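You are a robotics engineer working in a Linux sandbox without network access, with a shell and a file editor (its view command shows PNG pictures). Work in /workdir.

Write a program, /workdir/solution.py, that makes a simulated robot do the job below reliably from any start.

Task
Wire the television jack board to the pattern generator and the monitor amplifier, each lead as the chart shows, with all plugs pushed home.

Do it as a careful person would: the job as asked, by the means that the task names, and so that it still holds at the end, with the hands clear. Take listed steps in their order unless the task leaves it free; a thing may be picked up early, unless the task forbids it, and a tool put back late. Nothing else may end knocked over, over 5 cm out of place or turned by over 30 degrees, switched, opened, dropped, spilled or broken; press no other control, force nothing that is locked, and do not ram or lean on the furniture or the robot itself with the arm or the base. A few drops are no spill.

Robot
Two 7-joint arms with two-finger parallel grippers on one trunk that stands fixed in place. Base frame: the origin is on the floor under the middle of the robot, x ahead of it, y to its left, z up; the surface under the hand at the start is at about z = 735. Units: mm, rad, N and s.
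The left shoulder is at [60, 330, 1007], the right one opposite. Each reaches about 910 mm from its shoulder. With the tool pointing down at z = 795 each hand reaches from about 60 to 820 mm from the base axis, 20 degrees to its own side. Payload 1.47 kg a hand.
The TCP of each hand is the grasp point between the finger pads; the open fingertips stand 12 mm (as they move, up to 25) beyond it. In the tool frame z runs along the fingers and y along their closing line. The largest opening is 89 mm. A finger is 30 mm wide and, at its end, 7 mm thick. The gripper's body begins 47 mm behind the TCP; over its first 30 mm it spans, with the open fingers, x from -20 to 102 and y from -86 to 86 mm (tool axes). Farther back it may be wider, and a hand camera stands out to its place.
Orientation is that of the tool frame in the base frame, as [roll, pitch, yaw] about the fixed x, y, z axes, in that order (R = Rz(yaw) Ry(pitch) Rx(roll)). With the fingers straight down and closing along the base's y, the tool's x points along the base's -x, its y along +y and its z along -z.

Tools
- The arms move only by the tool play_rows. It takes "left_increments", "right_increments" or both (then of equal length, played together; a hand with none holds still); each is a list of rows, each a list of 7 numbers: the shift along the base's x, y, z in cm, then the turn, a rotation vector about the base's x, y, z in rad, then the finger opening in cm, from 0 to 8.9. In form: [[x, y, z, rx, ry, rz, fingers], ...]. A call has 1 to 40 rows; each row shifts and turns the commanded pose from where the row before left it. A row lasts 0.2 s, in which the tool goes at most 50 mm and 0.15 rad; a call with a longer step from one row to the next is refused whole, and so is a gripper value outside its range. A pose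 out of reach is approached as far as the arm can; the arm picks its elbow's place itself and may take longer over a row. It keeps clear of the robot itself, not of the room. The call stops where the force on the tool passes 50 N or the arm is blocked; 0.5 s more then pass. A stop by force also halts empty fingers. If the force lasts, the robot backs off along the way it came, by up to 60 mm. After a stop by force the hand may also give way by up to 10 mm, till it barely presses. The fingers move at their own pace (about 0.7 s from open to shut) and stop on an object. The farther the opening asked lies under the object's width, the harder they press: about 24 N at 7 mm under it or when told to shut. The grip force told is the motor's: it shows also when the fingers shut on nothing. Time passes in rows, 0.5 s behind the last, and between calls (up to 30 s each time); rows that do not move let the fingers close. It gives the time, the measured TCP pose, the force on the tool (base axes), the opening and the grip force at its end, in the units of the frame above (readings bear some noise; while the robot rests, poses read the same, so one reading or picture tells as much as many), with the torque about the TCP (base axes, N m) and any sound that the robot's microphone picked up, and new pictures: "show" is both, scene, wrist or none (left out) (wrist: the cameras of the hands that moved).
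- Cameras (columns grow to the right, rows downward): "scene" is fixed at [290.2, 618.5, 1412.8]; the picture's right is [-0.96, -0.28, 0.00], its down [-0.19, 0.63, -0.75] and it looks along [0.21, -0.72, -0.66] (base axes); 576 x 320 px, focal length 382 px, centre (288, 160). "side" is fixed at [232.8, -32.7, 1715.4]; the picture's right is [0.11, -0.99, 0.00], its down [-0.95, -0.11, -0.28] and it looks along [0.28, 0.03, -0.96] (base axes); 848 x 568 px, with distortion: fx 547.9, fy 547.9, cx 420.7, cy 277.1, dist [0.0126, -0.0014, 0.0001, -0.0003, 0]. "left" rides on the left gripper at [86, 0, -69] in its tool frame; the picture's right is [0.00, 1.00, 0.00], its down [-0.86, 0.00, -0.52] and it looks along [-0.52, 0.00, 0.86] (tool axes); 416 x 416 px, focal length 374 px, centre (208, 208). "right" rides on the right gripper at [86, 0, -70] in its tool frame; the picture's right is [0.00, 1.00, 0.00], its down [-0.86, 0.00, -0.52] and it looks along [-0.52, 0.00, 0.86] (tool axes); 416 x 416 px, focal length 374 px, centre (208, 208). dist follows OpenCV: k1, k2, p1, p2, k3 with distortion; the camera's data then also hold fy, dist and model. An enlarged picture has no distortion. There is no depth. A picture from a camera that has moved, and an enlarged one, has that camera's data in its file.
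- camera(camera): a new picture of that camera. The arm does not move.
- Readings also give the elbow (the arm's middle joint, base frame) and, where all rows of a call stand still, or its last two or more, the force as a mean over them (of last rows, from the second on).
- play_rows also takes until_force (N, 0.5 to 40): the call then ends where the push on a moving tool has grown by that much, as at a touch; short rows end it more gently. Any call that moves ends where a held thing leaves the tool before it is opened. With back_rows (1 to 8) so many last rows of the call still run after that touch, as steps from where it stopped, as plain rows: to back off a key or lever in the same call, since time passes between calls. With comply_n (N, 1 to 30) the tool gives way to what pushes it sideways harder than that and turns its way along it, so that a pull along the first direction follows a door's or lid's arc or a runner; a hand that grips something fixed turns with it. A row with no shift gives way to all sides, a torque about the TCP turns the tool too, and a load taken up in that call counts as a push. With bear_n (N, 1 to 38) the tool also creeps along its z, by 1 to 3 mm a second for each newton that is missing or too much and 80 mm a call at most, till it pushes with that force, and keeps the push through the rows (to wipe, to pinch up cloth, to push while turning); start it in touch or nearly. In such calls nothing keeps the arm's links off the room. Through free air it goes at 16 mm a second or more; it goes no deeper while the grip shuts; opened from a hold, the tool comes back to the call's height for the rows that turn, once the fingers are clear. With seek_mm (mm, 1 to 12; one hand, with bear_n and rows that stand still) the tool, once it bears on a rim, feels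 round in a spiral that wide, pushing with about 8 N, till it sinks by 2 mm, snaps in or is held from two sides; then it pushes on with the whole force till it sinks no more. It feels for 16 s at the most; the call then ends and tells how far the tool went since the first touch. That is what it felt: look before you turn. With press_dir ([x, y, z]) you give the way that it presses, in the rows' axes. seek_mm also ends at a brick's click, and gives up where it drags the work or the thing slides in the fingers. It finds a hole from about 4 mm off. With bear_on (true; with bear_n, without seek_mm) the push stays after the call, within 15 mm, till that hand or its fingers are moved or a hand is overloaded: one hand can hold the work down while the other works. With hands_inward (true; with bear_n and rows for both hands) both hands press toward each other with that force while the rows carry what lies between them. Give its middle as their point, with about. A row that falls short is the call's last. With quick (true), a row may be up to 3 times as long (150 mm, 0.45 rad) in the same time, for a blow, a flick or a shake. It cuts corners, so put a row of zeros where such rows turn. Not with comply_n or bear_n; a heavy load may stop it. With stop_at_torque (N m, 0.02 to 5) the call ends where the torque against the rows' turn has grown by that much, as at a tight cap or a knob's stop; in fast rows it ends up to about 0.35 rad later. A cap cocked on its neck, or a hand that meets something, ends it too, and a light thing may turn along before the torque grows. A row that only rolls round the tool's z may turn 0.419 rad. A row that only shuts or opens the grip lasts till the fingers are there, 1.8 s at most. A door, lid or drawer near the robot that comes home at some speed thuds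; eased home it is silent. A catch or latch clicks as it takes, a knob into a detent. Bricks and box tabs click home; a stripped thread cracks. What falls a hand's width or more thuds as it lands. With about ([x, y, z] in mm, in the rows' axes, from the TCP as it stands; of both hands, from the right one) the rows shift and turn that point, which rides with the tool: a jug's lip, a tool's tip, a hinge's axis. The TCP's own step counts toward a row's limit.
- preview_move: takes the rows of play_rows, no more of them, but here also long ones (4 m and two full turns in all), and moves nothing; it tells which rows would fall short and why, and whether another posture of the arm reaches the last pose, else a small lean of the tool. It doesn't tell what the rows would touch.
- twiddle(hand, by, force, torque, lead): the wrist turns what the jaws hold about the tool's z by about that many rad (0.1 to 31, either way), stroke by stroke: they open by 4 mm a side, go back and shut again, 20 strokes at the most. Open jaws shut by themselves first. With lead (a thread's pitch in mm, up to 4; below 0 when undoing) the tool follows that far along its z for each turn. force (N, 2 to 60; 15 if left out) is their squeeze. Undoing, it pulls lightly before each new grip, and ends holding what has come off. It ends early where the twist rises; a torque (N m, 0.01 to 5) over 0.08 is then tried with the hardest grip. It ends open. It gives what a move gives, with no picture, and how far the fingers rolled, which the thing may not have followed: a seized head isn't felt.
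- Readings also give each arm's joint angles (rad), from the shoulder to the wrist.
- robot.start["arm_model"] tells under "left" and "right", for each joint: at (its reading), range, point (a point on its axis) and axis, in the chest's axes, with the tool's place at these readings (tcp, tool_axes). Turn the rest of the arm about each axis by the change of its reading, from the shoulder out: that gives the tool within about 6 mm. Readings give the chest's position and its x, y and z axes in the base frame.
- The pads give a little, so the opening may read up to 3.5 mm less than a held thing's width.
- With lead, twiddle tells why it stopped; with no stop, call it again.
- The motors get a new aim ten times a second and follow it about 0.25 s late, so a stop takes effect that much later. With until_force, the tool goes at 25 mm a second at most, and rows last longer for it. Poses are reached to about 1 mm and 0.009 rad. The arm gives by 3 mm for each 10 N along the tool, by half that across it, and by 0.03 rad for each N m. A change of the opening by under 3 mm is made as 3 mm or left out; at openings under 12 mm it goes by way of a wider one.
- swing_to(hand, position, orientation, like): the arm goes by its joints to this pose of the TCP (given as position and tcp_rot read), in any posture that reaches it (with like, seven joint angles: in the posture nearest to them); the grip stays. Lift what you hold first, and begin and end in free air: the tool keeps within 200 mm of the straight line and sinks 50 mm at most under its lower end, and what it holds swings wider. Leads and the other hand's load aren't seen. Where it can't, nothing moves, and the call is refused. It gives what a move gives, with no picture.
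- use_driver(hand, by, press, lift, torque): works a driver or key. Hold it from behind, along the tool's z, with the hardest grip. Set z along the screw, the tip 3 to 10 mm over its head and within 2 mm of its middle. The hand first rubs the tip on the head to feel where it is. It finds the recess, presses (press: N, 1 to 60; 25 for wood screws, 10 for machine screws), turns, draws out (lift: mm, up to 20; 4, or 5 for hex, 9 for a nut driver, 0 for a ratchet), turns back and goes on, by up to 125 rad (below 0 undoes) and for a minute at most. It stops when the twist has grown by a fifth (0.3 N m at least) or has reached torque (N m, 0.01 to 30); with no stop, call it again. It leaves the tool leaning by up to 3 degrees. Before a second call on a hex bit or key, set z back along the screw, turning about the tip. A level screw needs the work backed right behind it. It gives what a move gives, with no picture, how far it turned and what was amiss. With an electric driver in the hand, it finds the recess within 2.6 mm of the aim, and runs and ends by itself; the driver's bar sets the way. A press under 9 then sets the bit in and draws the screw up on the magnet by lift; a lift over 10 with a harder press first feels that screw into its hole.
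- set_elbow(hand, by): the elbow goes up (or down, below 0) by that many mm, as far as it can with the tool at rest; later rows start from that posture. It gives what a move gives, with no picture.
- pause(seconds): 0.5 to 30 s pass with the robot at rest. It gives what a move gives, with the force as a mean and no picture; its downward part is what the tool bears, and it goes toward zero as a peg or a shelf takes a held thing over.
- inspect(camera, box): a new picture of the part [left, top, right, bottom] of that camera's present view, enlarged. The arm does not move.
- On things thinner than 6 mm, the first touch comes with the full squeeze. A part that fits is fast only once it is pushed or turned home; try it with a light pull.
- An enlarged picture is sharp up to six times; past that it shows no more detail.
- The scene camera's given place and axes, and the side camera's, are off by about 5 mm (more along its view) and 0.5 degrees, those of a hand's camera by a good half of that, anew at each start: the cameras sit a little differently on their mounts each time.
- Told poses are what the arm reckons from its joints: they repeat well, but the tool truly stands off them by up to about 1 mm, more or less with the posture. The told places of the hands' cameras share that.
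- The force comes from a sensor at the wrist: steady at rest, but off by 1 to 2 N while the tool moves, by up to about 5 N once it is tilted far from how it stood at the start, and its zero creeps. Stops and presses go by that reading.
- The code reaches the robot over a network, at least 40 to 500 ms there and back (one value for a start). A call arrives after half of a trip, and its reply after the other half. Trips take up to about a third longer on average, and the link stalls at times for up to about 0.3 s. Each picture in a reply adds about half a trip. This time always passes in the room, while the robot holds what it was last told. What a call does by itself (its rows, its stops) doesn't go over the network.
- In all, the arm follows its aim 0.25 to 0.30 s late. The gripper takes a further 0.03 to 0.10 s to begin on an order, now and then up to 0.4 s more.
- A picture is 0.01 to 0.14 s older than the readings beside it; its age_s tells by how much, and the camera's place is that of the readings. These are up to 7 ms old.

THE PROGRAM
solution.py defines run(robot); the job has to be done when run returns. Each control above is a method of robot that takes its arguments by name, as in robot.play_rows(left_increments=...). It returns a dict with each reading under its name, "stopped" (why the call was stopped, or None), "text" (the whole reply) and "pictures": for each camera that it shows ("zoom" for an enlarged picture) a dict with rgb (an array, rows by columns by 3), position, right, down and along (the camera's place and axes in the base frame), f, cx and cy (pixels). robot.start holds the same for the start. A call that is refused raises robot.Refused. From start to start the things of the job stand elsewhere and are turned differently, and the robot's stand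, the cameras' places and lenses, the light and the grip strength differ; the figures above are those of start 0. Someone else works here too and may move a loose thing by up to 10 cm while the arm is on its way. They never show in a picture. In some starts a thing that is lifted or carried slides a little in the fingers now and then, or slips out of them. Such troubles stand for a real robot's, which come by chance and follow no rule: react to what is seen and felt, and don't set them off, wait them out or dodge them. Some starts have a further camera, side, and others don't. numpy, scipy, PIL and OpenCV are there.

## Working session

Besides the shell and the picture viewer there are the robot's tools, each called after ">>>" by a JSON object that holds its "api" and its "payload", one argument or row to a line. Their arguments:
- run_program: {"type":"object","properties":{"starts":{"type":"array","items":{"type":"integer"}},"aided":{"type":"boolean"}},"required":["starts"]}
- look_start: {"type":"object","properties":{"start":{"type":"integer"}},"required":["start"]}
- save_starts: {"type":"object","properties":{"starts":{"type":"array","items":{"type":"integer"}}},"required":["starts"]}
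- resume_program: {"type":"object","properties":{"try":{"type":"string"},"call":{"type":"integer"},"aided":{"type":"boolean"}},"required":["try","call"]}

Start 0 reads:
t: 0.0
left_position: [363.8, 142.9, 1085.4]
left_tcp_rot: [3.138, -0.002, 3.142]
left_wrist_force: [0.0, 0.0, 0.0]
left_ft_torque: [0.0, 0.0, 0.0]
left_grip_width: 88.9
left_grasp_force: 0.0
left_joint angles: [1.073, -0.452, -0.401, 2.096, -0.175, 1.471, -2.416]
left_elbow: [38.0, 414.1, 1292.0]
right_position: [434.8, -160.5, 1063.3]
right_tcp_rot: [-3.14, 0.002, 3.14]
right_wrist_force: [0.0, 0.0, 0.0]
right_ft_torque: [0.0, 0.0, 0.0]
right_grip_width: 88.9
right_grasp_force: 0.1
right_joint angles: [1.489, -0.401, -0.88, 1.997, -0.311, 1.415, -2.44]
right_elbow: [93.0, -417.1, 1290.1]
chest position: [-0.1, -0.0, 1006.9]
chest axes: [[1.0, -0.0002, 0.0], [0.0002, 1.0, 0.0], [0.0, 0.0, 1.0]]
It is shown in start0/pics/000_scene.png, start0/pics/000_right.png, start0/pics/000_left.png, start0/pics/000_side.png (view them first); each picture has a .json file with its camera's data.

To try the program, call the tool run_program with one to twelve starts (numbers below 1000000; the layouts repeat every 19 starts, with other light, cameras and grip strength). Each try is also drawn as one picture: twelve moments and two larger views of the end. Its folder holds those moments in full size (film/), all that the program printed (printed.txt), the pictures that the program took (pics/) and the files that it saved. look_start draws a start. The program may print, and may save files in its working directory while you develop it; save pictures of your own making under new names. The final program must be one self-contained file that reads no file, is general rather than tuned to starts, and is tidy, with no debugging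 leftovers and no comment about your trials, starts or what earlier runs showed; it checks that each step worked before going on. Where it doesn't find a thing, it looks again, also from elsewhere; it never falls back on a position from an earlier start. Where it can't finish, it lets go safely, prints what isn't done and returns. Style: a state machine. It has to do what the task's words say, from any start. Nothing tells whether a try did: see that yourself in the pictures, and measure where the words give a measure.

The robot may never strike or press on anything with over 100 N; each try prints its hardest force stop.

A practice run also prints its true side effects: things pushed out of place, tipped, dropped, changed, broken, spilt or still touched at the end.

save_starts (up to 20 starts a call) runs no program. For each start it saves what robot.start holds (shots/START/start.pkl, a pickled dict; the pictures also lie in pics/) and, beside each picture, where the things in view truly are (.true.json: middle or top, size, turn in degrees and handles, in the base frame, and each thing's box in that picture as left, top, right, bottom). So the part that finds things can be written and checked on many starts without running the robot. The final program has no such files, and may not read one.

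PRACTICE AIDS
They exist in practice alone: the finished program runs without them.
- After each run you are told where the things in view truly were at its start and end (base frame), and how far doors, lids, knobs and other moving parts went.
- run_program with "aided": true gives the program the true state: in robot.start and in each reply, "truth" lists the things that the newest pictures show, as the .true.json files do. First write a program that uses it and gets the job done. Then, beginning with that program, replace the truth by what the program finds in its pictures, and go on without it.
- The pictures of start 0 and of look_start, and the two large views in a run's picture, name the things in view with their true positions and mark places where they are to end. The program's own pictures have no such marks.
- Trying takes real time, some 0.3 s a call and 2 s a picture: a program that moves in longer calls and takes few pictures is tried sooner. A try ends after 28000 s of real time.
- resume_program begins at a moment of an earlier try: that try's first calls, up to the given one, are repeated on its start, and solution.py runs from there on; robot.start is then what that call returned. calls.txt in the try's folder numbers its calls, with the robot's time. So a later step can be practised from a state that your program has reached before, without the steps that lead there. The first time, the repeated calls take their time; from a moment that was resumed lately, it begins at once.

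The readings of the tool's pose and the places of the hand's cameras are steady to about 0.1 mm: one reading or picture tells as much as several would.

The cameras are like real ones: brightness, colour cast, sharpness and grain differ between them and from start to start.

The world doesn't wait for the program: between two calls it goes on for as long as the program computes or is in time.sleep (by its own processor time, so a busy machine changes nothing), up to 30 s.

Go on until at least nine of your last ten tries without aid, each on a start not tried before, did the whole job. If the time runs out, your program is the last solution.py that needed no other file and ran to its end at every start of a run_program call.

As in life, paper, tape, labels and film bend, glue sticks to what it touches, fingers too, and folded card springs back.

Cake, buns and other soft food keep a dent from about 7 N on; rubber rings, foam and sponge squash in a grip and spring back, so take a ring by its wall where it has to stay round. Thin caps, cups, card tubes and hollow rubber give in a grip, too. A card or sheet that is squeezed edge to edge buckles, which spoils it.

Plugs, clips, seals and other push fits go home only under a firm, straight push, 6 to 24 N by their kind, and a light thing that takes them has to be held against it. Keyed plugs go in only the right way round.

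```bash
cd /workdir; ls -laR . | head -50; cat start0/pics/*.json; nproc; free -g; python3 -c "import cv2, scipy, numpy; print(cv2.__version__, scipy.__version__, numpy.__version__)"
```

```text
.:
total 16
drwxr-xr-x  4 agent agent 4096 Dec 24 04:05 .
drwxr-xr-x 22 root  root  4096 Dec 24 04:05 ..
drwxr-xr-x  2 agent agent 4096 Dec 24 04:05 pics
drwxr-xr-x  3 agent agent 4096 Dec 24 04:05 start0

./pics:
total 8
drwxr-xr-x 2 agent agent 4096 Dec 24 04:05 .
drwxr-xr-x 4 agent agent 4096 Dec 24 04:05 ..

./start0:
total 12
drwxr-xr-x 3 agent agent 4096 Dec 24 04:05 .
drwxr-xr-x 4 agent agent 4096 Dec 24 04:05 ..
drwxr-xr-x 2 agent agent 4096 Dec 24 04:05 pics

./start0/pics:
total 1352
drwxr-xr-x 2 agent agent   4096 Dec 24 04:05 .
drwxr-xr-x 3 agent agent   4096 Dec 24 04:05 ..
-rw-r--r-- 1 agent agent    193 Jan  1  1970 000_left.json
-rw-r--r-- 1 agent agent 229534 Jan  1  1970 000_left.png
-rw-r--r-- 1 agent agent    196 Jan  1  1970 000_right.json
-rw-r--r-- 1 agent agent 209089 Jan  1  1970 000_right.png
-rw-r--r-- 1 agent agent    197 Jan  1  1970 000_scene.json
-rw-r--r-- 1 agent agent 326033 Jan  1  1970 000_scene.png
-rw-r--r-- 1 agent agent    273 Jan  1  1970 000_side.json
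-rw-r--r-- 1 agent agent 582627 Jan  1  1970 000_side.png
{"position": [278.3, 143.6, 1154.1], "right": [0.0017, 1.0, 0.0024], "down": [0.8568, -0.0027, 0.5157], "along": [0.5157, 0.0012, -0.8568], "f": 373.6, "cx": 208.0, "cy": 208.0, "age_s": 0.014}{"position": [348.1, -160.5, 1132.5], "right": [0.0028, 1.0, -0.0016], "down": [0.8546, -0.0016, 0.5193], "along": [0.5193, -0.0028, -0.8546], "f": 373.6, "cx": 208.0, "cy": 208.0, "age_s": 0.042}{"position": [290.2, 618.5, 1412.8], "right": [-0.9593, -0.2824, 0.0], "down": [-0.1868, 0.6347, -0.7498], "along": [0.2117, -0.7193, -0.6616], "f": 381.6, "cx": 288.0, "cy": 160.0, "age_s": 0.055}{"position": [232.8, -32.7, 1715.4], "right": [0.1096, -0.994, 0.0], "down": [-0.955, -0.1053, -0.2774], "along": [0.2757, 0.0304, -0.9608], "f": 547.9, "cx": 420.7, "cy": 277.1, "fy": 547.9, "dist": [0.0126, -0.0014, 0.0001, -0.0003, 0], "model": "radial", "age_s": 0.055}2
               total        used        free      shared  buff/cache   available
Mem:               3           0           3           0           0           3
Swap:              0           0           0
4.12.0 1.16.1 2.3.5
```

View /workdir/start0/pics/000_scene.png

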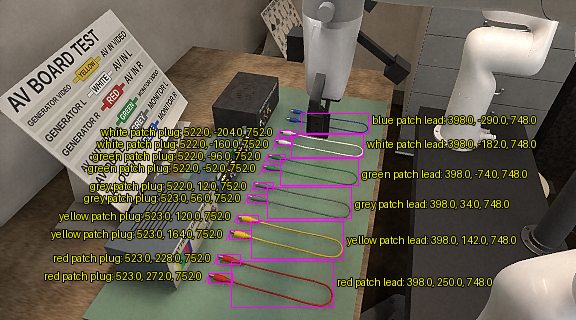

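View /workdir/start0/pics/000_side.png

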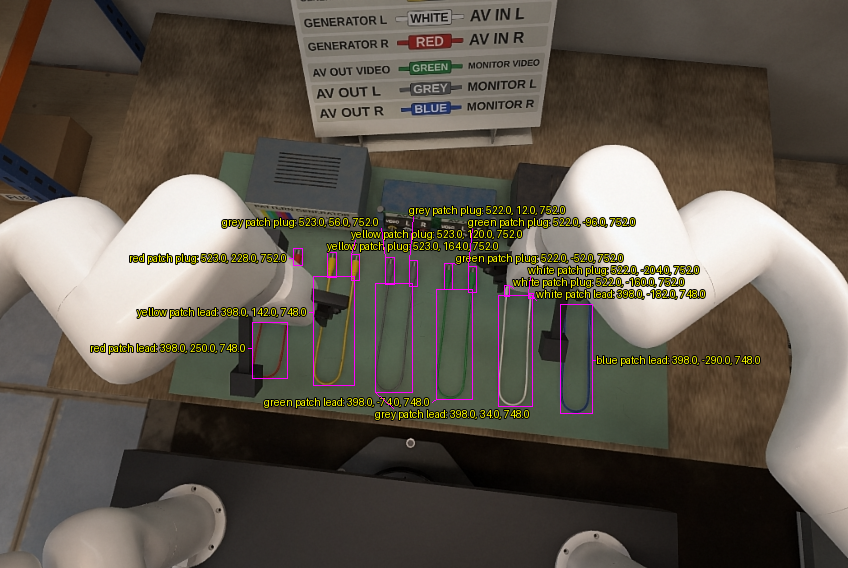

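View /workdir/start0/pics/000_left.png

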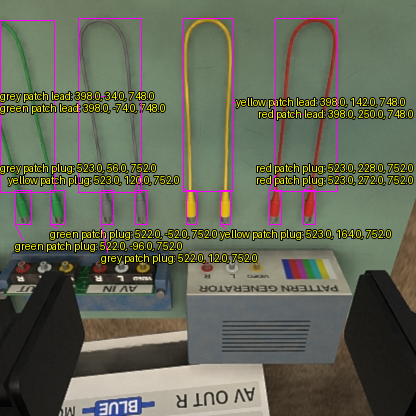

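View /workdir/start0/pics/000_right.png

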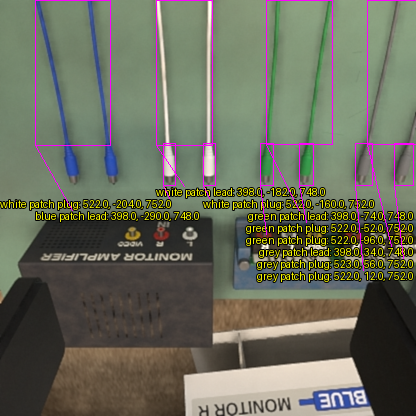

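>>> {"api": "save_starts", "payload": {
  "starts": [0,1,2,3,4,5,6,7,8,9,10,11,12,13,14,15,16,17,18,19]
}}

```text
shots/0: start.pkl, pics/000_scene.true.json, pics/000_right.true.json, pics/000_left.true.json, pics/000_side.true.json
shots/1: start.pkl, pics/000_scene.true.json, pics/000_right.true.json, pics/000_left.true.json, pics/000_side.true.json
shots/2: start.pkl, pics/000_scene.true.json, pics/000_right.true.json, pics/000_left.true.json, pics/000_side.true.json
shots/3: start.pkl, pics/000_scene.true.json, pics/000_right.true.json, pics/000_left.true.json, pics/000_side.true.json
shots/4: start.pkl, pics/000_scene.true.json, pics/000_right.true.json, pics/000_left.true.json, pics/000_side.true.json
shots/5: start.pkl, pics/000_scene.true.json, pics/000_right.true.json, pics/000_left.true.json, pics/000_side.true.json
shots/6: start.pkl, pics/000_scene.true.json, pics/000_right.true.json, pics/000_left.true.json, pics/000_side.true.json
shots/7: start.pkl, pics/000_scene.true.json, pics/000_right.true.json, pics/000_left.true.json, pics/000_side.true.json
shots/8: start.pkl, pics/000_scene.true.json, pics/000_right.true.json, pics/000_left.true.json, pics/000_side.true.json
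shots/9: start.pkl, pics/000_scene.true.json, pics/000_right.true.json, pics/000_left.true.json, pics/000_side.true.json
shots/10: start.pkl, pics/000_scene.true.json, pics/000_right.true.json, pics/000_left.true.json, pics/000_side.true.json
shots/11: start.pkl, pics/000_scene.true.json, pics/000_right.true.json, pics/000_left.true.json, pics/000_side.true.json
shots/12: start.pkl, pics/000_scene.true.json, pics/000_right.true.json, pics/000_left.true.json, pics/000_side.true.json
shots/13: start.pkl, pics/000_scene.true.json, pics/000_right.true.json, pics/000_left.true.json, pics/000_side.true.json
shots/14: start.pkl, pics/000_scene.true.json, pics/000_right.true.json, pics/000_left.true.json, pics/000_side.true.json
shots/15: start.pkl, pics/000_scene.true.json, pics/000_right.true.json, pics/000_left.true.json, pics/000_side.true.json
shots/16: start.pkl, pics/000_scene.true.json, pics/000_right.true.json, pics/000_left.true.json, pics/000_side.true.json
shots/17: start.pkl, pics/000_scene.true.json, pics/000_right.true.json, pics/000_left.true.json, pics/000_side.true.json
shots/18: start.pkl, pics/000_scene.true.json, pics/000_right.true.json, pics/000_left.true.json, pics/000_side.true.json
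shots/19: start.pkl, pics/000_scene.true.json, pics/000_right.true.json, pics/000_left.true.json, pics/000_side.true.json
```

```bash
cd /workdir; ls shots/0 shots/0/pics; cat shots/0/pics/000_side.true.json; echo; python3 -c "
import pickle
d=pickle.load(open('shots/0/start.pkl','rb'))
for k,v in d.items():
    if k=='pictures':
        for c,p in v.items(): print(c,{a:(b if a!='rgb' else b.shape) for a,b in p.items()})
    else: print(k,v)
"
```

```text
shots/0:
pics
start.pkl

shots/0/pics:
000_left.json
000_left.png
000_left.true.json
000_right.json
000_right.png
000_right.true.json
000_scene.json
000_scene.png
000_scene.true.json
000_side.json
000_side.png
000_side.true.json
{"time_s": 0.0, "things": [{"name": "yellow patch lead", "centre": [398.0, 142.0, 748.0], "corners": [[499.0, 120.0, 751.0], [499.0, 164.0, 751.0], [314.0, 159.0, 748.0], [314.0, 125.0, 748.0]], "top_z": 751.0, "box": [313, 276, 354, 385]}, {"name": "yellow patch plug", "centre": [523.0, 164.0, 752.0], "size": [13.0, 11.0, 49.0], "yaw": -90.0, "tilt": 91, "foot_top_z": [746.0, 758.0], "box": [327, 252, 336, 277]}, {"name": "yellow patch plug", "centre": [523.0, 120.0, 752.0], "size": [13.0, 11.0, 49.0], "yaw": -90.0, "tilt": 91, "foot_top_z": [746.0, 758.0], "box": [351, 254, 359, 280]}, {"name": "white patch lead", "centre": [398.0, -182.0, 748.0], "corners": [[499.0, -204.0, 751.0], [499.0, -160.0, 751.0], [314.0, -165.0, 748.0], [314.0, -199.0, 748.0]], "top_z": 751.0, "box": [498, 295, 532, 406]}, {"name": "white patch plug", "centre": [522.0, -160.0, 752.0], "size": [13.0, 11.0, 49.0], "yaw": -90.0, "tilt": 91, "foot_top_z": [746.0, 758.0], "box": [504, 285, 509, 296]}, {"name": "white patch plug", "centre": [522.0, -204.0, 752.0], "size": [13.0, 11.0, 49.0], "yaw": -90.0, "tilt": 91, "foot_top_z":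 [746.0, 758.0], "box": [528, 293, 533, 298]}, {"name": "red patch lead", "centre": [398.0, 250.0, 748.0], "corners": [[499.0, 228.0, 751.0], [499.0, 272.0, 751.0], [314.0, 267.0, 748.0], [314.0, 233.0, 748.0]], "top_z": 751.0, "box": [252, 322, 287, 378]}, {"name": "red patch plug", "centre": [523.0, 272.0, 752.0], "size": [13.0, 11.0, 49.0], "yaw": -90.0, "tilt": 91, "foot_top_z": [746.0, 758.0]}, {"name": "red patch plug", "centre": [523.0, 228.0, 752.0], "size": [13.0, 11.0, 49.0], "yaw": -90.0, "tilt": 91, "foot_top_z": [746.0, 758.0], "box": [293, 248, 302, 265]}, {"name": "green patch lead", "centre": [398.0, -74.0, 748.0], "corners": [[499.0, -96.0, 751.0], [499.0, -52.0, 751.0], [314.0, -57.0, 748.0], [314.0, -91.0, 748.0]], "top_z": 751.0, "box": [436, 289, 472, 399]}, {"name": "green patch plug", "centre": [522.0, -52.0, 752.0], "size": [13.0, 11.0, 49.0], "yaw": -90.0, "tilt": 91, "foot_top_z": [746.0, 758.0], "box": [444, 263, 452, 289]}, {"name": "green patch plug", "centre": [522.0, -96.0, 752.0], "size": [13.0, 11.0, 49.0], "yaw": -90.0, "tilt": 91, "foot_top_z": [746.0, 758.0], "box": [468, 266, 476, 292]}, {"name": "grey patch lead", "centre": [398.0, 34.0, 748.0], "corners": [[499.0, 12.0, 751.0], [499.0, 56.0, 751.0], [314.0, 51.0, 748.0], [314.0, 17.0, 748.0]], "top_z": 751.0, "box": [375, 283, 412, 392]}, {"name": "grey patch plug", "centre": [523.0, 56.0, 752.0], "size": [13.0, 11.0, 49.0], "yaw": -90.0, "tilt": 91, "foot_top_z": [746.0, 758.0], "box": [385, 257, 394, 284]}, {"name": "grey patch plug", "centre": [522.0, 12.0, 752.0], "size": [13.0, 11.0, 49.0], "yaw": -90.0, "tilt": 91, "foot_top_z": [746.0, 758.0], "box": [409, 260, 417, 286]}, {"name": "blue patch lead", "centre": [398.0, -290.0, 748.0], "corners": [[499.0, -312.0, 751.0], [499.0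, -268.0, 751.0], [314.0, -273.0, 748.0], [314.0, -307.0, 748.0]], "top_z": 751.0, "box": [560, 304, 592, 413]}]}
stopped None
text t: 0.0
left_position: [363.8, 142.9, 1085.4]
left_tcp_rot: [3.138, -0.002, 3.142]
left_wrist_force: [0.0, 0.0, 0.0]
left_ft_torque: [0.0, 0.0, 0.0]
left_grip_width: 88.9
left_grasp_force: 0.0
left_joint angles: [1.073, -0.452, -0.401, 2.096, -0.175, 1.471, -2.416]
left_elbow: [38.0, 414.1, 1292.0]
right_position: [434.8, -160.5, 1063.3]
right_tcp_rot: [-3.14, 0.002, 3.14]
right_wrist_force: [0.0, 0.0, 0.0]
right_ft_torque: [0.0, 0.0, 0.0]
right_grip_width: 88.9
right_grasp_force: 0.1
right_joint angles: [1.489, -0.401, -0.88, 1.997, -0.311, 1.415, -2.44]
right_elbow: [93.0, -417.1, 1290.1]
chest position: [-0.1, -0.0, 1006.9]
chest axes: [[1.0, -0.0002, 0.0], [0.0002, 1.0, 0.0], [0.0, 0.0, 1.0]]
t 0.0
left_position [363.8, 142.9, 1085.4]
left_tcp_rot [3.138, -0.002, 3.142]
left_wrist_force [0.0, 0.0, 0.0]
left_ft_torque [0.0, 0.0, 0.0]
left_grip_width 88.9
left_grasp_force 0.0
left_joint angles [1.073, -0.452, -0.401, 2.096, -0.175, 1.471, -2.416]
left_elbow [38.0, 414.1, 1292.0]
right_position [434.8, -160.5, 1063.3]
right_tcp_rot [-3.14, 0.002, 3.14]
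right_wrist_force [0.0, 0.0, 0.0]
right_ft_torque [0.0, 0.0, 0.0]
right_grip_width 88.9
right_grasp_force 0.1
right_joint angles [1.489, -0.401, -0.88, 1.997, -0.311, 1.415, -2.44]
right_elbow [93.0, -417.1, 1290.1]
chest position [-0.1, -0.0, 1006.9]
chest axes [[1.0, -0.0002, 0.0], [0.0002, 1.0, 0.0], [0.0, 0.0, 1.0]]
scene {'position': array([ 290.2,  618.5, 1412.8]), 'right': array([-0.9593, -0.2824,  0.    ]), 'down': array([-0.1868,  0.6347, -0.7498]), 'along': array([ 0.2117, -0.7193, -0.6616]), 'f': 381.6, 'cx': 288.0, 'cy': 160.0, 'age_s': 0.055, 'rgb': (320, 576, 3)}
right {'position': array([ 348.1, -160.5, 1132.5]), 'right': array([ 0.0028,  1.    , -0.0016]), 'down': array([ 0.8546, -0.0016,  0.5193]), 'along': array([ 0.5193, -0.0028, -0.8546]), 'f': 373.6, 'cx': 208.0, 'cy': 208.0, 'age_s': 0.042, 'rgb': (416, 416, 3)}
left {'position': array([ 278.3,  143.6, 1154.1]), 'right': array([0.0017, 1.    , 0.0024]), 'down': array([ 0.8568, -0.0027,  0.5157]), 'along': array([ 0.5157,  0.0012, -0.8568]), 'f': 373.6, 'cx': 208.0, 'cy': 208.0, 'age_s': 0.014, 'rgb': (416, 416, 3)}
side {'position': array([ 232.8,  -32.7, 1715.4]), 'right': array([ 0.1096, -0.994 ,  0.    ]), 'down': array([-0.955 , -0.1053, -0.2774]), 'along': array([ 0.2757,  0.0304, -0.9608]), 'f': 547.9, 'cx': 420.7, 'cy': 277.1, 'fy': 547.9, 'dist': array([ 0.0126, -0.0014,  0.0001, -0.0003,  0.    ]), 'model': 'radial', 'age_s': 0.055, 'rgb': (568, 848, 3)}
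arm_model {'left': {'at': [1.07303, -0.45239, -0.40195, 2.09597, -0.17401, 1.47079, -2.41623], 'range': [[-3.05433, 3.05433], [-2.02458, 2.05949], [-3.05433, 3.05433], [-0.05236, 3.15905], [-3.05433, 3.05433], [-1.65806, 3.10669], [-3.05433, 3.05433]], 'point': [[60.0, 330.0, 0.0], [60.0, 330.0, 0.0], [-1.2, 442.5, 263.5], [37.6, 414.1, 284.7], [307.2, 192.8, 325.3], [307.2, 192.8, 325.3], [363.9, 142.6, 228.1]], 'axis': [[0.0, 0.0, -1.0], [0.8786, 0.4775, 0.0], [0.2087, -0.384, -0.8994], [0.6405, 0.7486, -0.171], [-0.7441, 0.6601, 0.103], [0.6638, 0.7479, 0.0013], [0.0015, -0.0031, 1.0]], 'slides': [False, False, False, False, False, False, False], 'tcp': [363.7, 143.1, 78.3], 'tool_axes': [[-1.0, 0.0005, 0.0015], [0.0005, 1.0, 0.0031], [-0.0015, 0.0031, -1.0]]}, 'right': {'at': [1.48946, -0.4009, -0.87877, 1.99648, -0.31137, 1.41581, -2.43927], 'range': [[-3.05433, 3.05433], [-2.02458, 2.05949], [-3.05433, 3.05433], [-0.05236, 3.15905], [-3.05433, 3.05433], [-1.65806, 3.10669], [-3.05433, 3.05433]], 'point': [[60.0, -330.0, 0.0], [60.0, -330.0, 0.0], [50.7, -444.0, 269.8], [93.5, -416.5, 282.8], [376.1, -209.1, 303.3], [376.1, -209.1, 303.3], [434.4, -160.2, 206.3]], 'axis': [[0.0, 0.0, 1.0], [-0.9967, 0.0813, 0.0], [-0.0317, -0.389, 0.9207], [-0.5783, 0.7585, 0.3005], [0.7556, 0.6369, -0.1534], [-0.6448, 0.7644, -0.0024], [0.0023, -0.0011, -1.0]], 'slides': [False, False, False, False, False, False, False], 'tcp': [434.8, -160.4, 56.5], 'tool_axes': [[-1.0, 0.0016, -0.0023], [0.0016, 1.0, -0.0011], [0.0023, -0.0011, -1.0]]}}
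```

```bash
cd /workdir; cat > mont.py <<'E'
import sys,cv2,numpy as np
def mont(files,cols,out,scale=1.0,rot=False):
    ims=[cv2.imread(f) if isinstance(f,str) else f for f in files]
    ims=[cv2.resize(i,None,fx=scale,fy=scale,interpolation=cv2.INTER_AREA if scale<1 else cv2.INTER_CUBIC) for i in ims]
    if rot: ims=[i[::-1,::-1] for i in ims]
    h=max(i.shape[0] for i in ims);w=max(i.shape[1] for i in ims)
    rows=(len(ims)+cols-1)//cols
    M=np.zeros((rows*h,cols*w,3),np.uint8)
    for k,i in enumerate(ims): M[k//cols*h:k//cols*h+i.shape[0],k%cols*w:k%cols*w+i.shape[1]]=i
    cv2.imwrite(out,M)
if __name__=='__main__':
    mont(sys.argv[4:],int(sys.argv[2]),sys.argv[1],float(sys.argv[3]))
E
mkdir -p v; python3 -c "
from mont import *
mont(['shots/%d/pics/000_scene.png'%i for i in range(12)],3,'v/a.png')
mont(['shots/%d/pics/000_scene.png'%i for i in range(12,20)],3,'v/b.png')
mont(['shots/%d/pics/000_side.png'%i for i in range(1,5)],2,'v/c.png')
"
```

```text
(no output)
```

View /workdir/v/a.png

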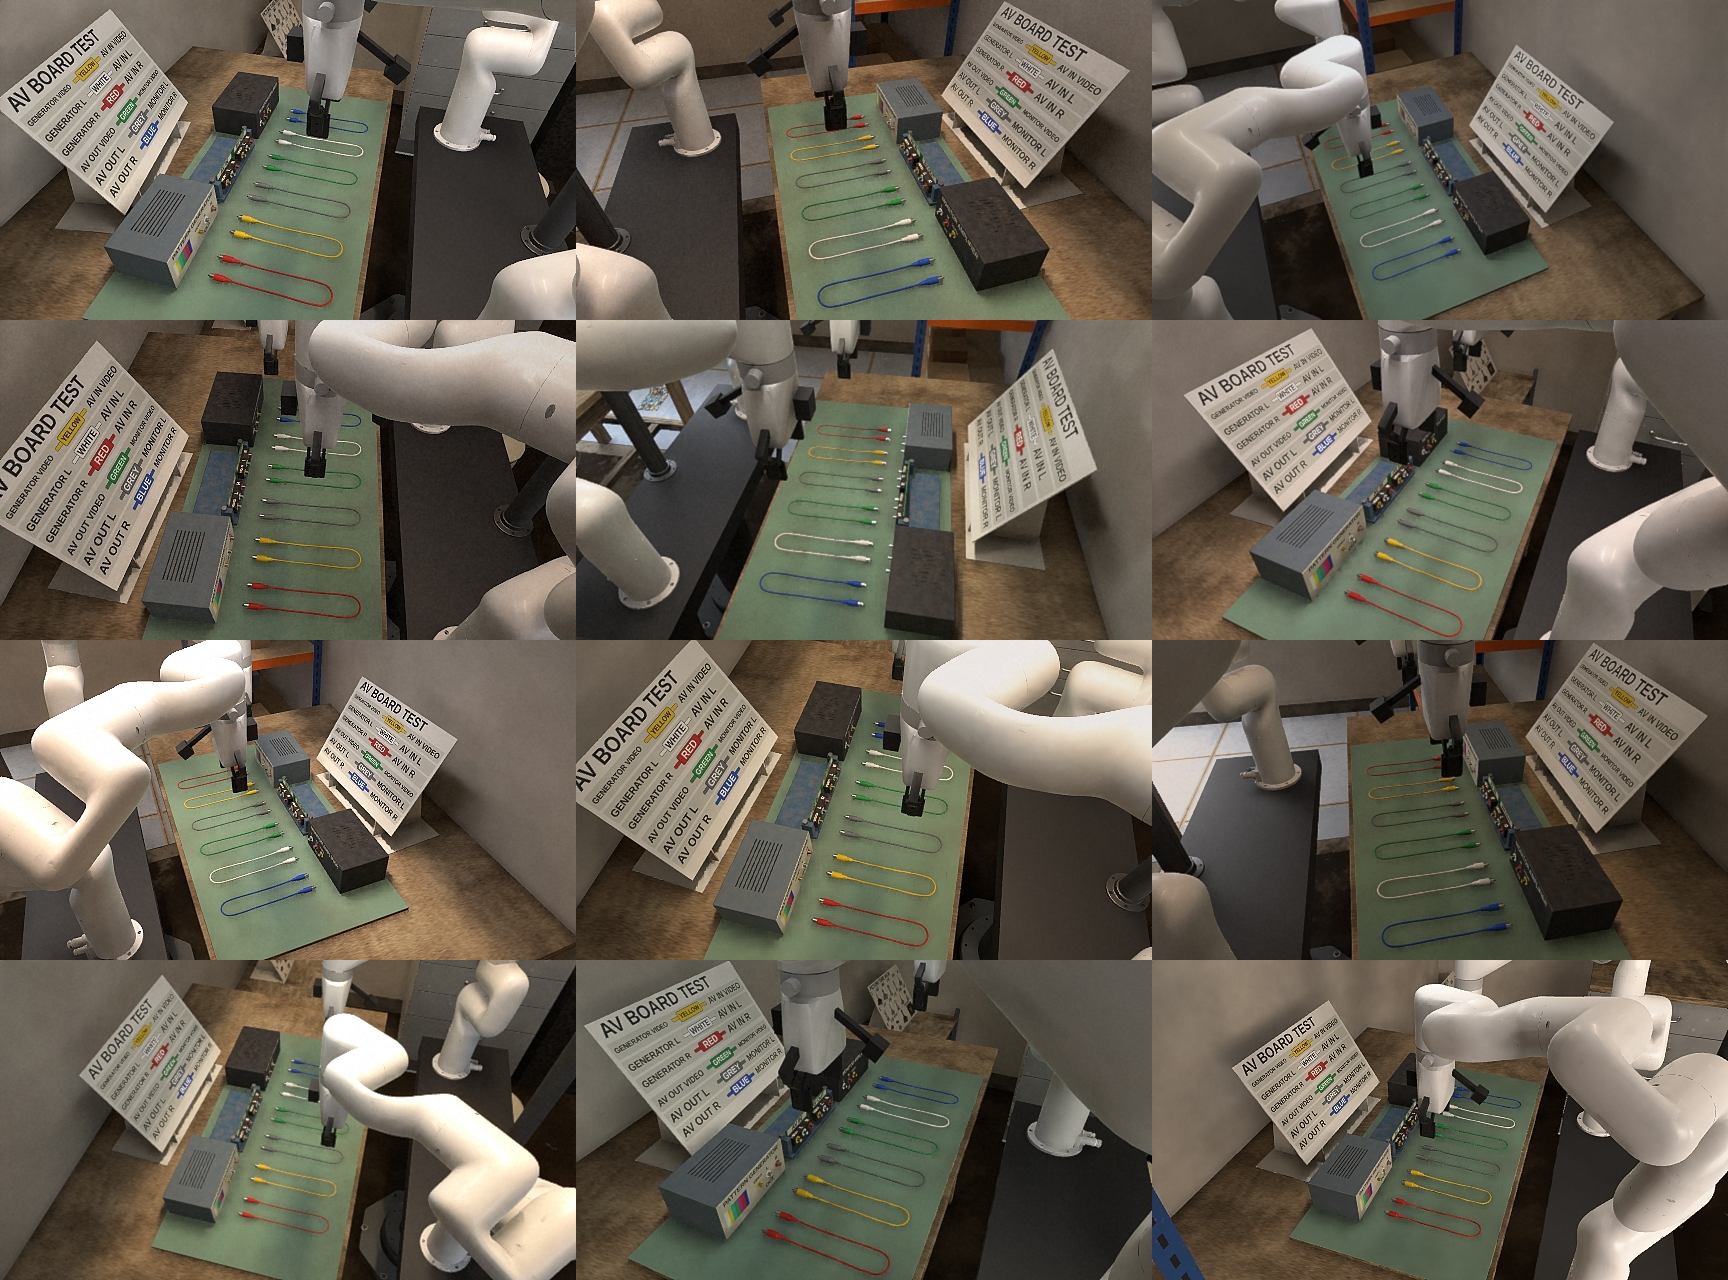

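View /workdir/v/c.png

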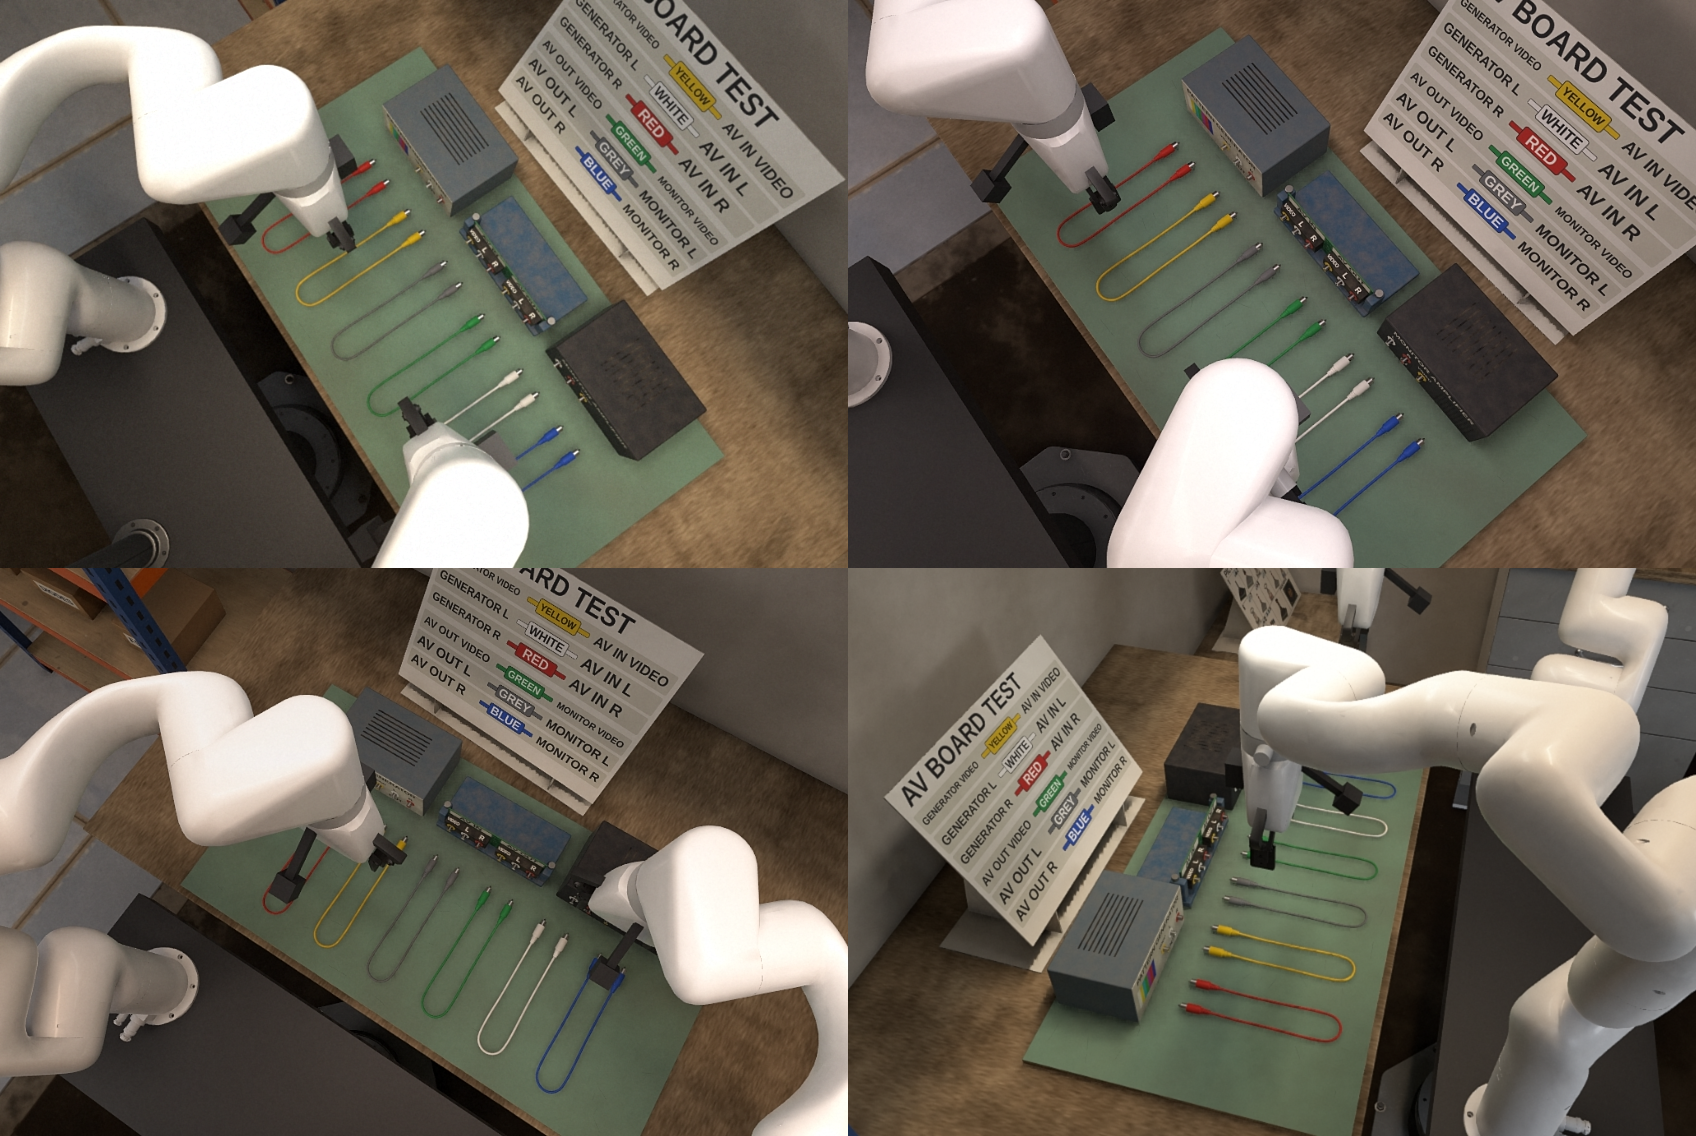

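```bash
cd /workdir; python3 -c "
import json,glob,pickle
names=set()
for s in range(20):
    th={}
    for f in glob.glob('shots/%d/pics/*.true.json'%s):
        for t in json.load(open(f))['things']:
            names.add(t['name'])
            th[(t['name'],tuple(t['centre']))]=t
    d=pickle.load(open('shots/%d/start.pkl'%s,'rb'))
    print(s,d['left_position'],d['right_position'],d['left_tcp_rot'],d['right_tcp_rot'],d['chest position'],[ (c,p['f'],p['rgb'].shape) for c,p in d['pictures'].items()])
    print('   ',' '.join('%s(%d,%d,%d;%d)'%(k[0][:4],*k[1],t['yaw']) for k,t in sorted(th.items(),key=lambda a:-a[0][1][1]) if 'plug' in k[0]))
print(names)
"
python3 -c "
from mont import *
mont(['shots/%d/pics/000_left.png'%i for i in range(20)],5,'v/a.png',0.9,True)
mont(['shots/%d/pics/000_right.png'%i for i in range(20)],5,'v/b.png',0.9,True)
"
```

```text
0 [363.8, 142.9, 1085.4] [434.8, -160.5, 1063.3] [3.138, -0.002, 3.142] [-3.14, 0.002, 3.14] [-0.1, -0.0, 1006.9] [('scene', 381.6, (320, 576, 3)), ('right', 373.6, (416, 416, 3)), ('left', 373.6, (416, 416, 3)), ('side', 547.9, (568, 848, 3))]
    red (523,272,752;-90) red (523,228,752;-90) yell(523,164,752;-90) yell(523,120,752;-90) grey(523,56,752;-90) grey(522,12,752;-90) gree(522,-52,752;-90) gree(522,-96,752;-90) whit(522,-160,752;-90) whit(522,-204,752;-90)
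1 [412.3, 210.0, 1027.4] [369.5, -129.2, 1087.7] [3.141, -0.002, 3.141] [3.142, 0.0, -3.141] [0.0, -0.2, 1007.0] [('scene', 391.9, (320, 576, 3)), ('right', 373.6, (416, 416, 3)), ('left', 373.6, (416, 416, 3)), ('side', 618.4, (568, 848, 3))]
    red (523,322,752;-90) red (523,278,752;-90) yell(523,214,752;-90) yell(523,170,752;-90) grey(523,106,752;-90) grey(523,62,752;-90) gree(522,-2,752;-90) gree(522,-46,752;-90) whit(522,-110,752;-90) whit(522,-154,752;-90)
2 [480.4, 232.8, 999.6] [439.1, -147.4, 1065.7] [-3.14, 0.002, 3.141] [-3.141, 0.0, 3.137] [0.1, -0.1, 1007.0] [('scene', 439.6, (320, 576, 3)), ('right', 373.6, (416, 416, 3)), ('left', 373.6, (416, 416, 3)), ('side', 710.5, (568, 848, 3))]
    red (623,322,752;-90) red (623,278,752;-90) yell(623,214,752;-90) yell(623,170,752;-90) grey(623,106,752;-90) grey(623,62,752;-90) gree(622,-2,752;-90) gree(622,-46,752;-90) whit(622,-110,752;-90) whit(622,-154,752;-90)
3 [372.1, 121.5, 1081.1] [487.1, -218.8, 999.0] [3.14, -0.002, -3.141] [3.142, -0.002, 3.14] [-0.1, 0.1, 1007.2] [('scene', 411.7, (320, 576, 3)), ('right', 373.6, (416, 416, 3)), ('left', 373.6, (416, 416, 3)), ('side', 608.5, (568, 848, 3))]
    red (472,272,752;-90) red (472,228,752;-90) yell(472,164,752;-90) yell(472,120,752;-90) grey(472,56,752;-90) grey(472,12,752;-90) gree(472,-52,752;-90) gree(472,-96,752;-90) whit(472,-160,752;-90) whit(472,-204,752;-90)
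4 [432.8, 166.4, 1037.5] [404.0, -226.4, 1095.4] [3.138, 0.002, 3.138] [-3.142, 0.0, 3.14] [0.2, -0.0, 1007.0] [('scene', 362.5, (320, 576, 3)), ('right', 373.6, (416, 416, 3)), ('left', 373.6, (416, 416, 3)), ('side', 771.6, (568, 848, 3))]
    red (523,272,752;-90) red (523,228,752;-90) yell(523,164,752;-90) yell(523,120,752;-90) grey(523,56,752;-90) grey(522,12,752;-90) gree(522,-52,752;-90) gree(522,-96,752;-90) whit(522,-160,752;-90) whit(522,-204,752;-90)
5 [384.1, 257.8, 1073.7] [442.6, -134.9, 1051.9] [3.141, 0.002, 3.14] [3.141, 0.0, 3.141] [-0.1, 0.0, 1007.1] [('scene', 383.0, (320, 576, 3)), ('right', 373.6, (416, 416, 3)), ('left', 373.6, (416, 416, 3)), ('side', 771.6, (568, 848, 3))]
    red (472,372,752;-90) red (472,328,752;-90) yell(472,264,752;-90) yell(472,220,752;-90) grey(472,156,752;-90) grey(472,112,752;-90) gree(472,48,752;-90) gree(472,4,752;-90) whit(472,-60,752;-90) whit(472,-104,752;-90)
6 [512.0, 98.4, 1017.6] [388.4, -251.8, 1071.2] [3.141, 0.0, 3.141] [3.14, 0.0, 3.14] [-0.1, -0.1, 1007.0] [('scene', 439.6, (320, 576, 3)), ('right', 373.6, (416, 416, 3)), ('left', 373.6, (416, 416, 3)), ('side', 638.8, (568, 848, 3))]
    red (523,222,752;-90) red (523,178,752;-90) yell(523,114,752;-90) yell(523,70,752;-90) grey(522,6,752;-90) grey(522,-38,752;-90) gree(522,-102,752;-90) gree(522,-146,752;-90) whit(522,-210,752;-90) whit(522,-254,752;-90)
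7 [383.1, 80.7, 1089.3] [473.7, -323.7, 1001.4] [3.141, 0.0, 3.142] [-3.142, 0.0, 3.141] [0.1, 0.0, 1007.1] [('scene', 414.7, (320, 576, 3)), ('right', 373.6, (416, 416, 3)), ('left', 373.6, (416, 416, 3)), ('side', 606.1, (568, 848, 3))]
    red (523,222,752;-90) red (523,178,752;-90) yell(523,114,752;-90) yell(523,70,752;-90) grey(522,6,752;-90) grey(522,-38,752;-90) gree(522,-102,752;-90) gree(522,-146,752;-90) whit(522,-210,752;-90) whit(522,-254,752;-90)
8 [423.7, 186.4, 1071.1] [441.8, -137.8, 1063.2] [-3.14, 0.002, 3.138] [3.141, 0.0, -3.141] [-0.2, 0.1, 1007.1] [('scene', 402.0, (320, 576, 3)), ('right', 373.6, (416, 416, 3)), ('left', 373.6, (416, 416, 3)), ('side', 613.4, (568, 848, 3))]
    red (523,322,752;-90) red (523,278,752;-90) yell(523,214,752;-90) yell(523,170,752;-90) grey(523,106,752;-90) grey(523,62,752;-90) gree(522,-2,752;-90) gree(522,-46,752;-90) whit(522,-110,752;-90) whit(522,-154,752;-90)
9 [388.5, 250.2, 1049.2] [452.1, -96.7, 1042.6] [3.141, 0.0, 3.14] [3.141, 0.0, 3.141] [-0.1, -0.1, 1007.0] [('scene', 439.6, (320, 576, 3)), ('right', 373.6, (416, 416, 3)), ('left', 373.6, (416, 416, 3)), ('side', 480.4, (568, 848, 3))]
    red (573,372,752;-90) red (573,328,752;-90) yell(573,264,752;-90) yell(573,220,752;-90) grey(573,156,752;-90) grey(573,112,752;-90) gree(573,48,752;-90) gree(572,4,752;-90) whit(572,-60,752;-90) whit(572,-104,752;-90)
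10 [456.3, 81.1, 1033.7] [408.9, -343.3, 1032.3] [3.14, 0.002, 3.133] [3.141, 0.0, 3.141] [0.1, 0.1, 1007.2] [('scene', 400.4, (320, 576, 3)), ('right', 373.6, (416, 416, 3)), ('left', 373.6, (416, 416, 3)), ('side', 557.6, (568, 848, 3))]
    red (523,172,752;-90) red (523,128,752;-90) yell(523,64,752;-90) yell(522,20,752;-90) grey(522,-44,752;-90) grey(522,-88,752;-90) gree(522,-152,752;-90) gree(522,-196,752;-90) whit(522,-260,752;-90) whit(522,-304,752;-90)
11 [432.0, 165.8, 1034.8] [481.4, -247.6, 1015.3] [-3.141, 0.003, 3.137] [3.141, 0.0, -3.142] [-0.1, 0.1, 1007.0] [('scene', 439.6, (320, 576, 3)), ('right', 373.6, (416, 416, 3)), ('left', 373.6, (416, 416, 3)), ('side', 771.6, (568, 848, 3))]
    red (523,222,752;-90) red (523,178,752;-90) yell(523,114,752;-90) yell(523,70,752;-90) grey(522,6,752;-90) grey(522,-38,752;-90) gree(522,-102,752;-90) gree(522,-146,752;-90) whit(522,-210,752;-90) whit(522,-254,752;-90)
12 [382.5, 85.1, 1075.2] [476.0, -281.3, 1013.8] [3.141, 0.0, -3.142] [3.139, 0.0, -3.141] [0.0, 0.0, 1007.0] [('scene', 439.6, (320, 576, 3)), ('right', 373.6, (416, 416, 3)), ('left', 373.6, (416, 416, 3)), ('side', 493.7, (568, 848, 3))]
    red (573,222,752;-90) red (573,178,752;-90) yell(573,114,752;-90) yell(573,70,752;-90) grey(572,6,752;-90) grey(572,-38,752;-90) gree(572,-102,752;-90) gree(572,-146,752;-90) whit(572,-210,752;-90) whit(572,-254,752;-90)
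13 [361.5, 148.9, 1082.3] [415.0, -205.7, 1077.6] [-3.138, 0.0, -3.141] [3.142, 0.0, 3.14] [0.1, -0.2, 1007.0] [('scene', 365.9, (320, 576, 3)), ('right', 373.6, (416, 416, 3)), ('left', 373.6, (416, 416, 3)), ('side', 583.1, (568, 848, 3))]
    red (573,222,752;-90) red (573,178,752;-90) yell(573,114,752;-90) yell(573,70,752;-90) grey(572,6,752;-90) grey(572,-38,752;-90) gree(572,-102,752;-90) gree(572,-146,752;-90) whit(572,-210,752;-90) whit(572,-254,752;-90)
14 [379.8, 94.2, 1089.1] [426.2, -330.0, 1034.8] [3.14, 0.0, 3.142] [-3.141, 0.002, -3.14] [0.0, -0.1, 1007.1] [('scene', 439.6, (320, 576, 3)), ('right', 373.6, (416, 416, 3)), ('left', 373.6, (416, 416, 3)), ('side', 635.9, (568, 848, 3))]
    red (573,172,752;-90) red (573,128,752;-90) yell(573,64,752;-90) yell(572,20,752;-90) grey(572,-44,752;-90) grey(572,-88,752;-90) gree(572,-152,752;-90) gree(572,-196,752;-90) whit(572,-260,752;-90) whit(572,-304,752;-90)
15 [421.7, 190.1, 1012.7] [424.6, -185.7, 1061.0] [-3.141, 0.0, 3.14] [-3.141, 0.002, 3.14] [0.1, -0.0, 1007.0] [('scene', 439.6, (320, 576, 3)), ('right', 373.6, (416, 416, 3)), ('left', 373.6, (416, 416, 3)), ('side', 511.7, (568, 848, 3))]
    red (623,322,752;-90) red (623,278,752;-90) yell(623,214,752;-90) yell(623,170,752;-90) grey(623,106,752;-90) grey(623,62,752;-90) gree(622,-2,752;-90) gree(622,-46,752;-90) whit(622,-110,752;-90) whit(622,-154,752;-90)
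16 [373.5, 116.0, 1091.0] [443.1, -214.8, 1004.8] [3.141, 0.002, 3.141] [3.141, 0.0, 3.14] [-0.0, -0.1, 1007.0] [('scene', 385.0, (320, 576, 3)), ('right', 373.6, (416, 416, 3)), ('left', 373.6, (416, 416, 3)), ('side', 635.4, (568, 848, 3))]
    red (623,272,752;-90) red (623,228,752;-90) yell(623,164,752;-90) yell(623,120,752;-90) grey(623,56,752;-90) grey(622,12,752;-90) gree(622,-52,752;-90) gree(622,-96,752;-90) whit(622,-160,752;-90) whit(622,-204,752;-90)
17 [442.2, 250.4, 1016.7] [376.0, -108.6, 1087.5] [3.142, 0.0, -3.142] [3.141, 0.0, -3.141] [-0.1, -0.1, 1006.9] [('scene', 399.9, (320, 576, 3)), ('right', 373.6, (416, 416, 3)), ('left', 373.6, (416, 416, 3)), ('side', 622.4, (568, 848, 3))]
    red (619,326,752;-90) red (619,282,752;-90) yell(619,218,752;-90) yell(619,174,752;-90) grey(620,110,752;-90) grey(620,66,752;-90) gree(620,2,752;-90) gree(621,-42,752;-90) whit(621,-106,752;-90) whit(621,-150,752;-90)
18 [366.2, 135.8, 1102.9] [422.0, -190.6, 1052.8] [-3.14, -0.002, 3.14] [3.142, 0.002, 3.14] [0.0, -0.2, 1007.0] [('scene', 387.1, (320, 576, 3)), ('right', 373.6, (416, 416, 3)), ('left', 373.6, (416, 416, 3)), ('side', 627.8, (568, 848, 3))]
    red (473,272,752;-90) red (473,228,752;-90) yell(473,164,752;-90) yell(473,120,752;-90) grey(473,56,752;-90) grey(472,12,752;-90) gree(472,-52,752;-90) gree(472,-96,752;-90) whit(472,-160,752;-90) whit(472,-204,752;-90)
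19 [425.1, 183.1, 1034.2] [355.9, -164.8, 1096.1] [-3.141, 0.0, -3.142] [-3.14, 0.0, -3.141] [-0.1, 0.2, 1007.0] [('scene', 375.9, (320, 576, 3)), ('right', 373.6, (416, 416, 3)), ('left', 373.6, (416, 416, 3)), ('side', 527.5, (568, 848, 3))]
    red (522,272,752;-90) red (522,228,752;-90) yell(522,164,752;-90) yell(522,120,752;-90) grey(522,56,752;-90) grey(522,12,752;-90) gree(522,-52,752;-90) gree(522,-96,752;-90) whit(522,-160,752;-90) whit(522,-204,752;-90)
{'green patch lead', 'green patch plug', 'red patch plug', 'yellow patch lead', 'white patch lead', 'red patch lead', 'yellow patch plug', 'grey patch plug', 'grey patch lead', 'white patch plug', 'blue patch lead'}
```

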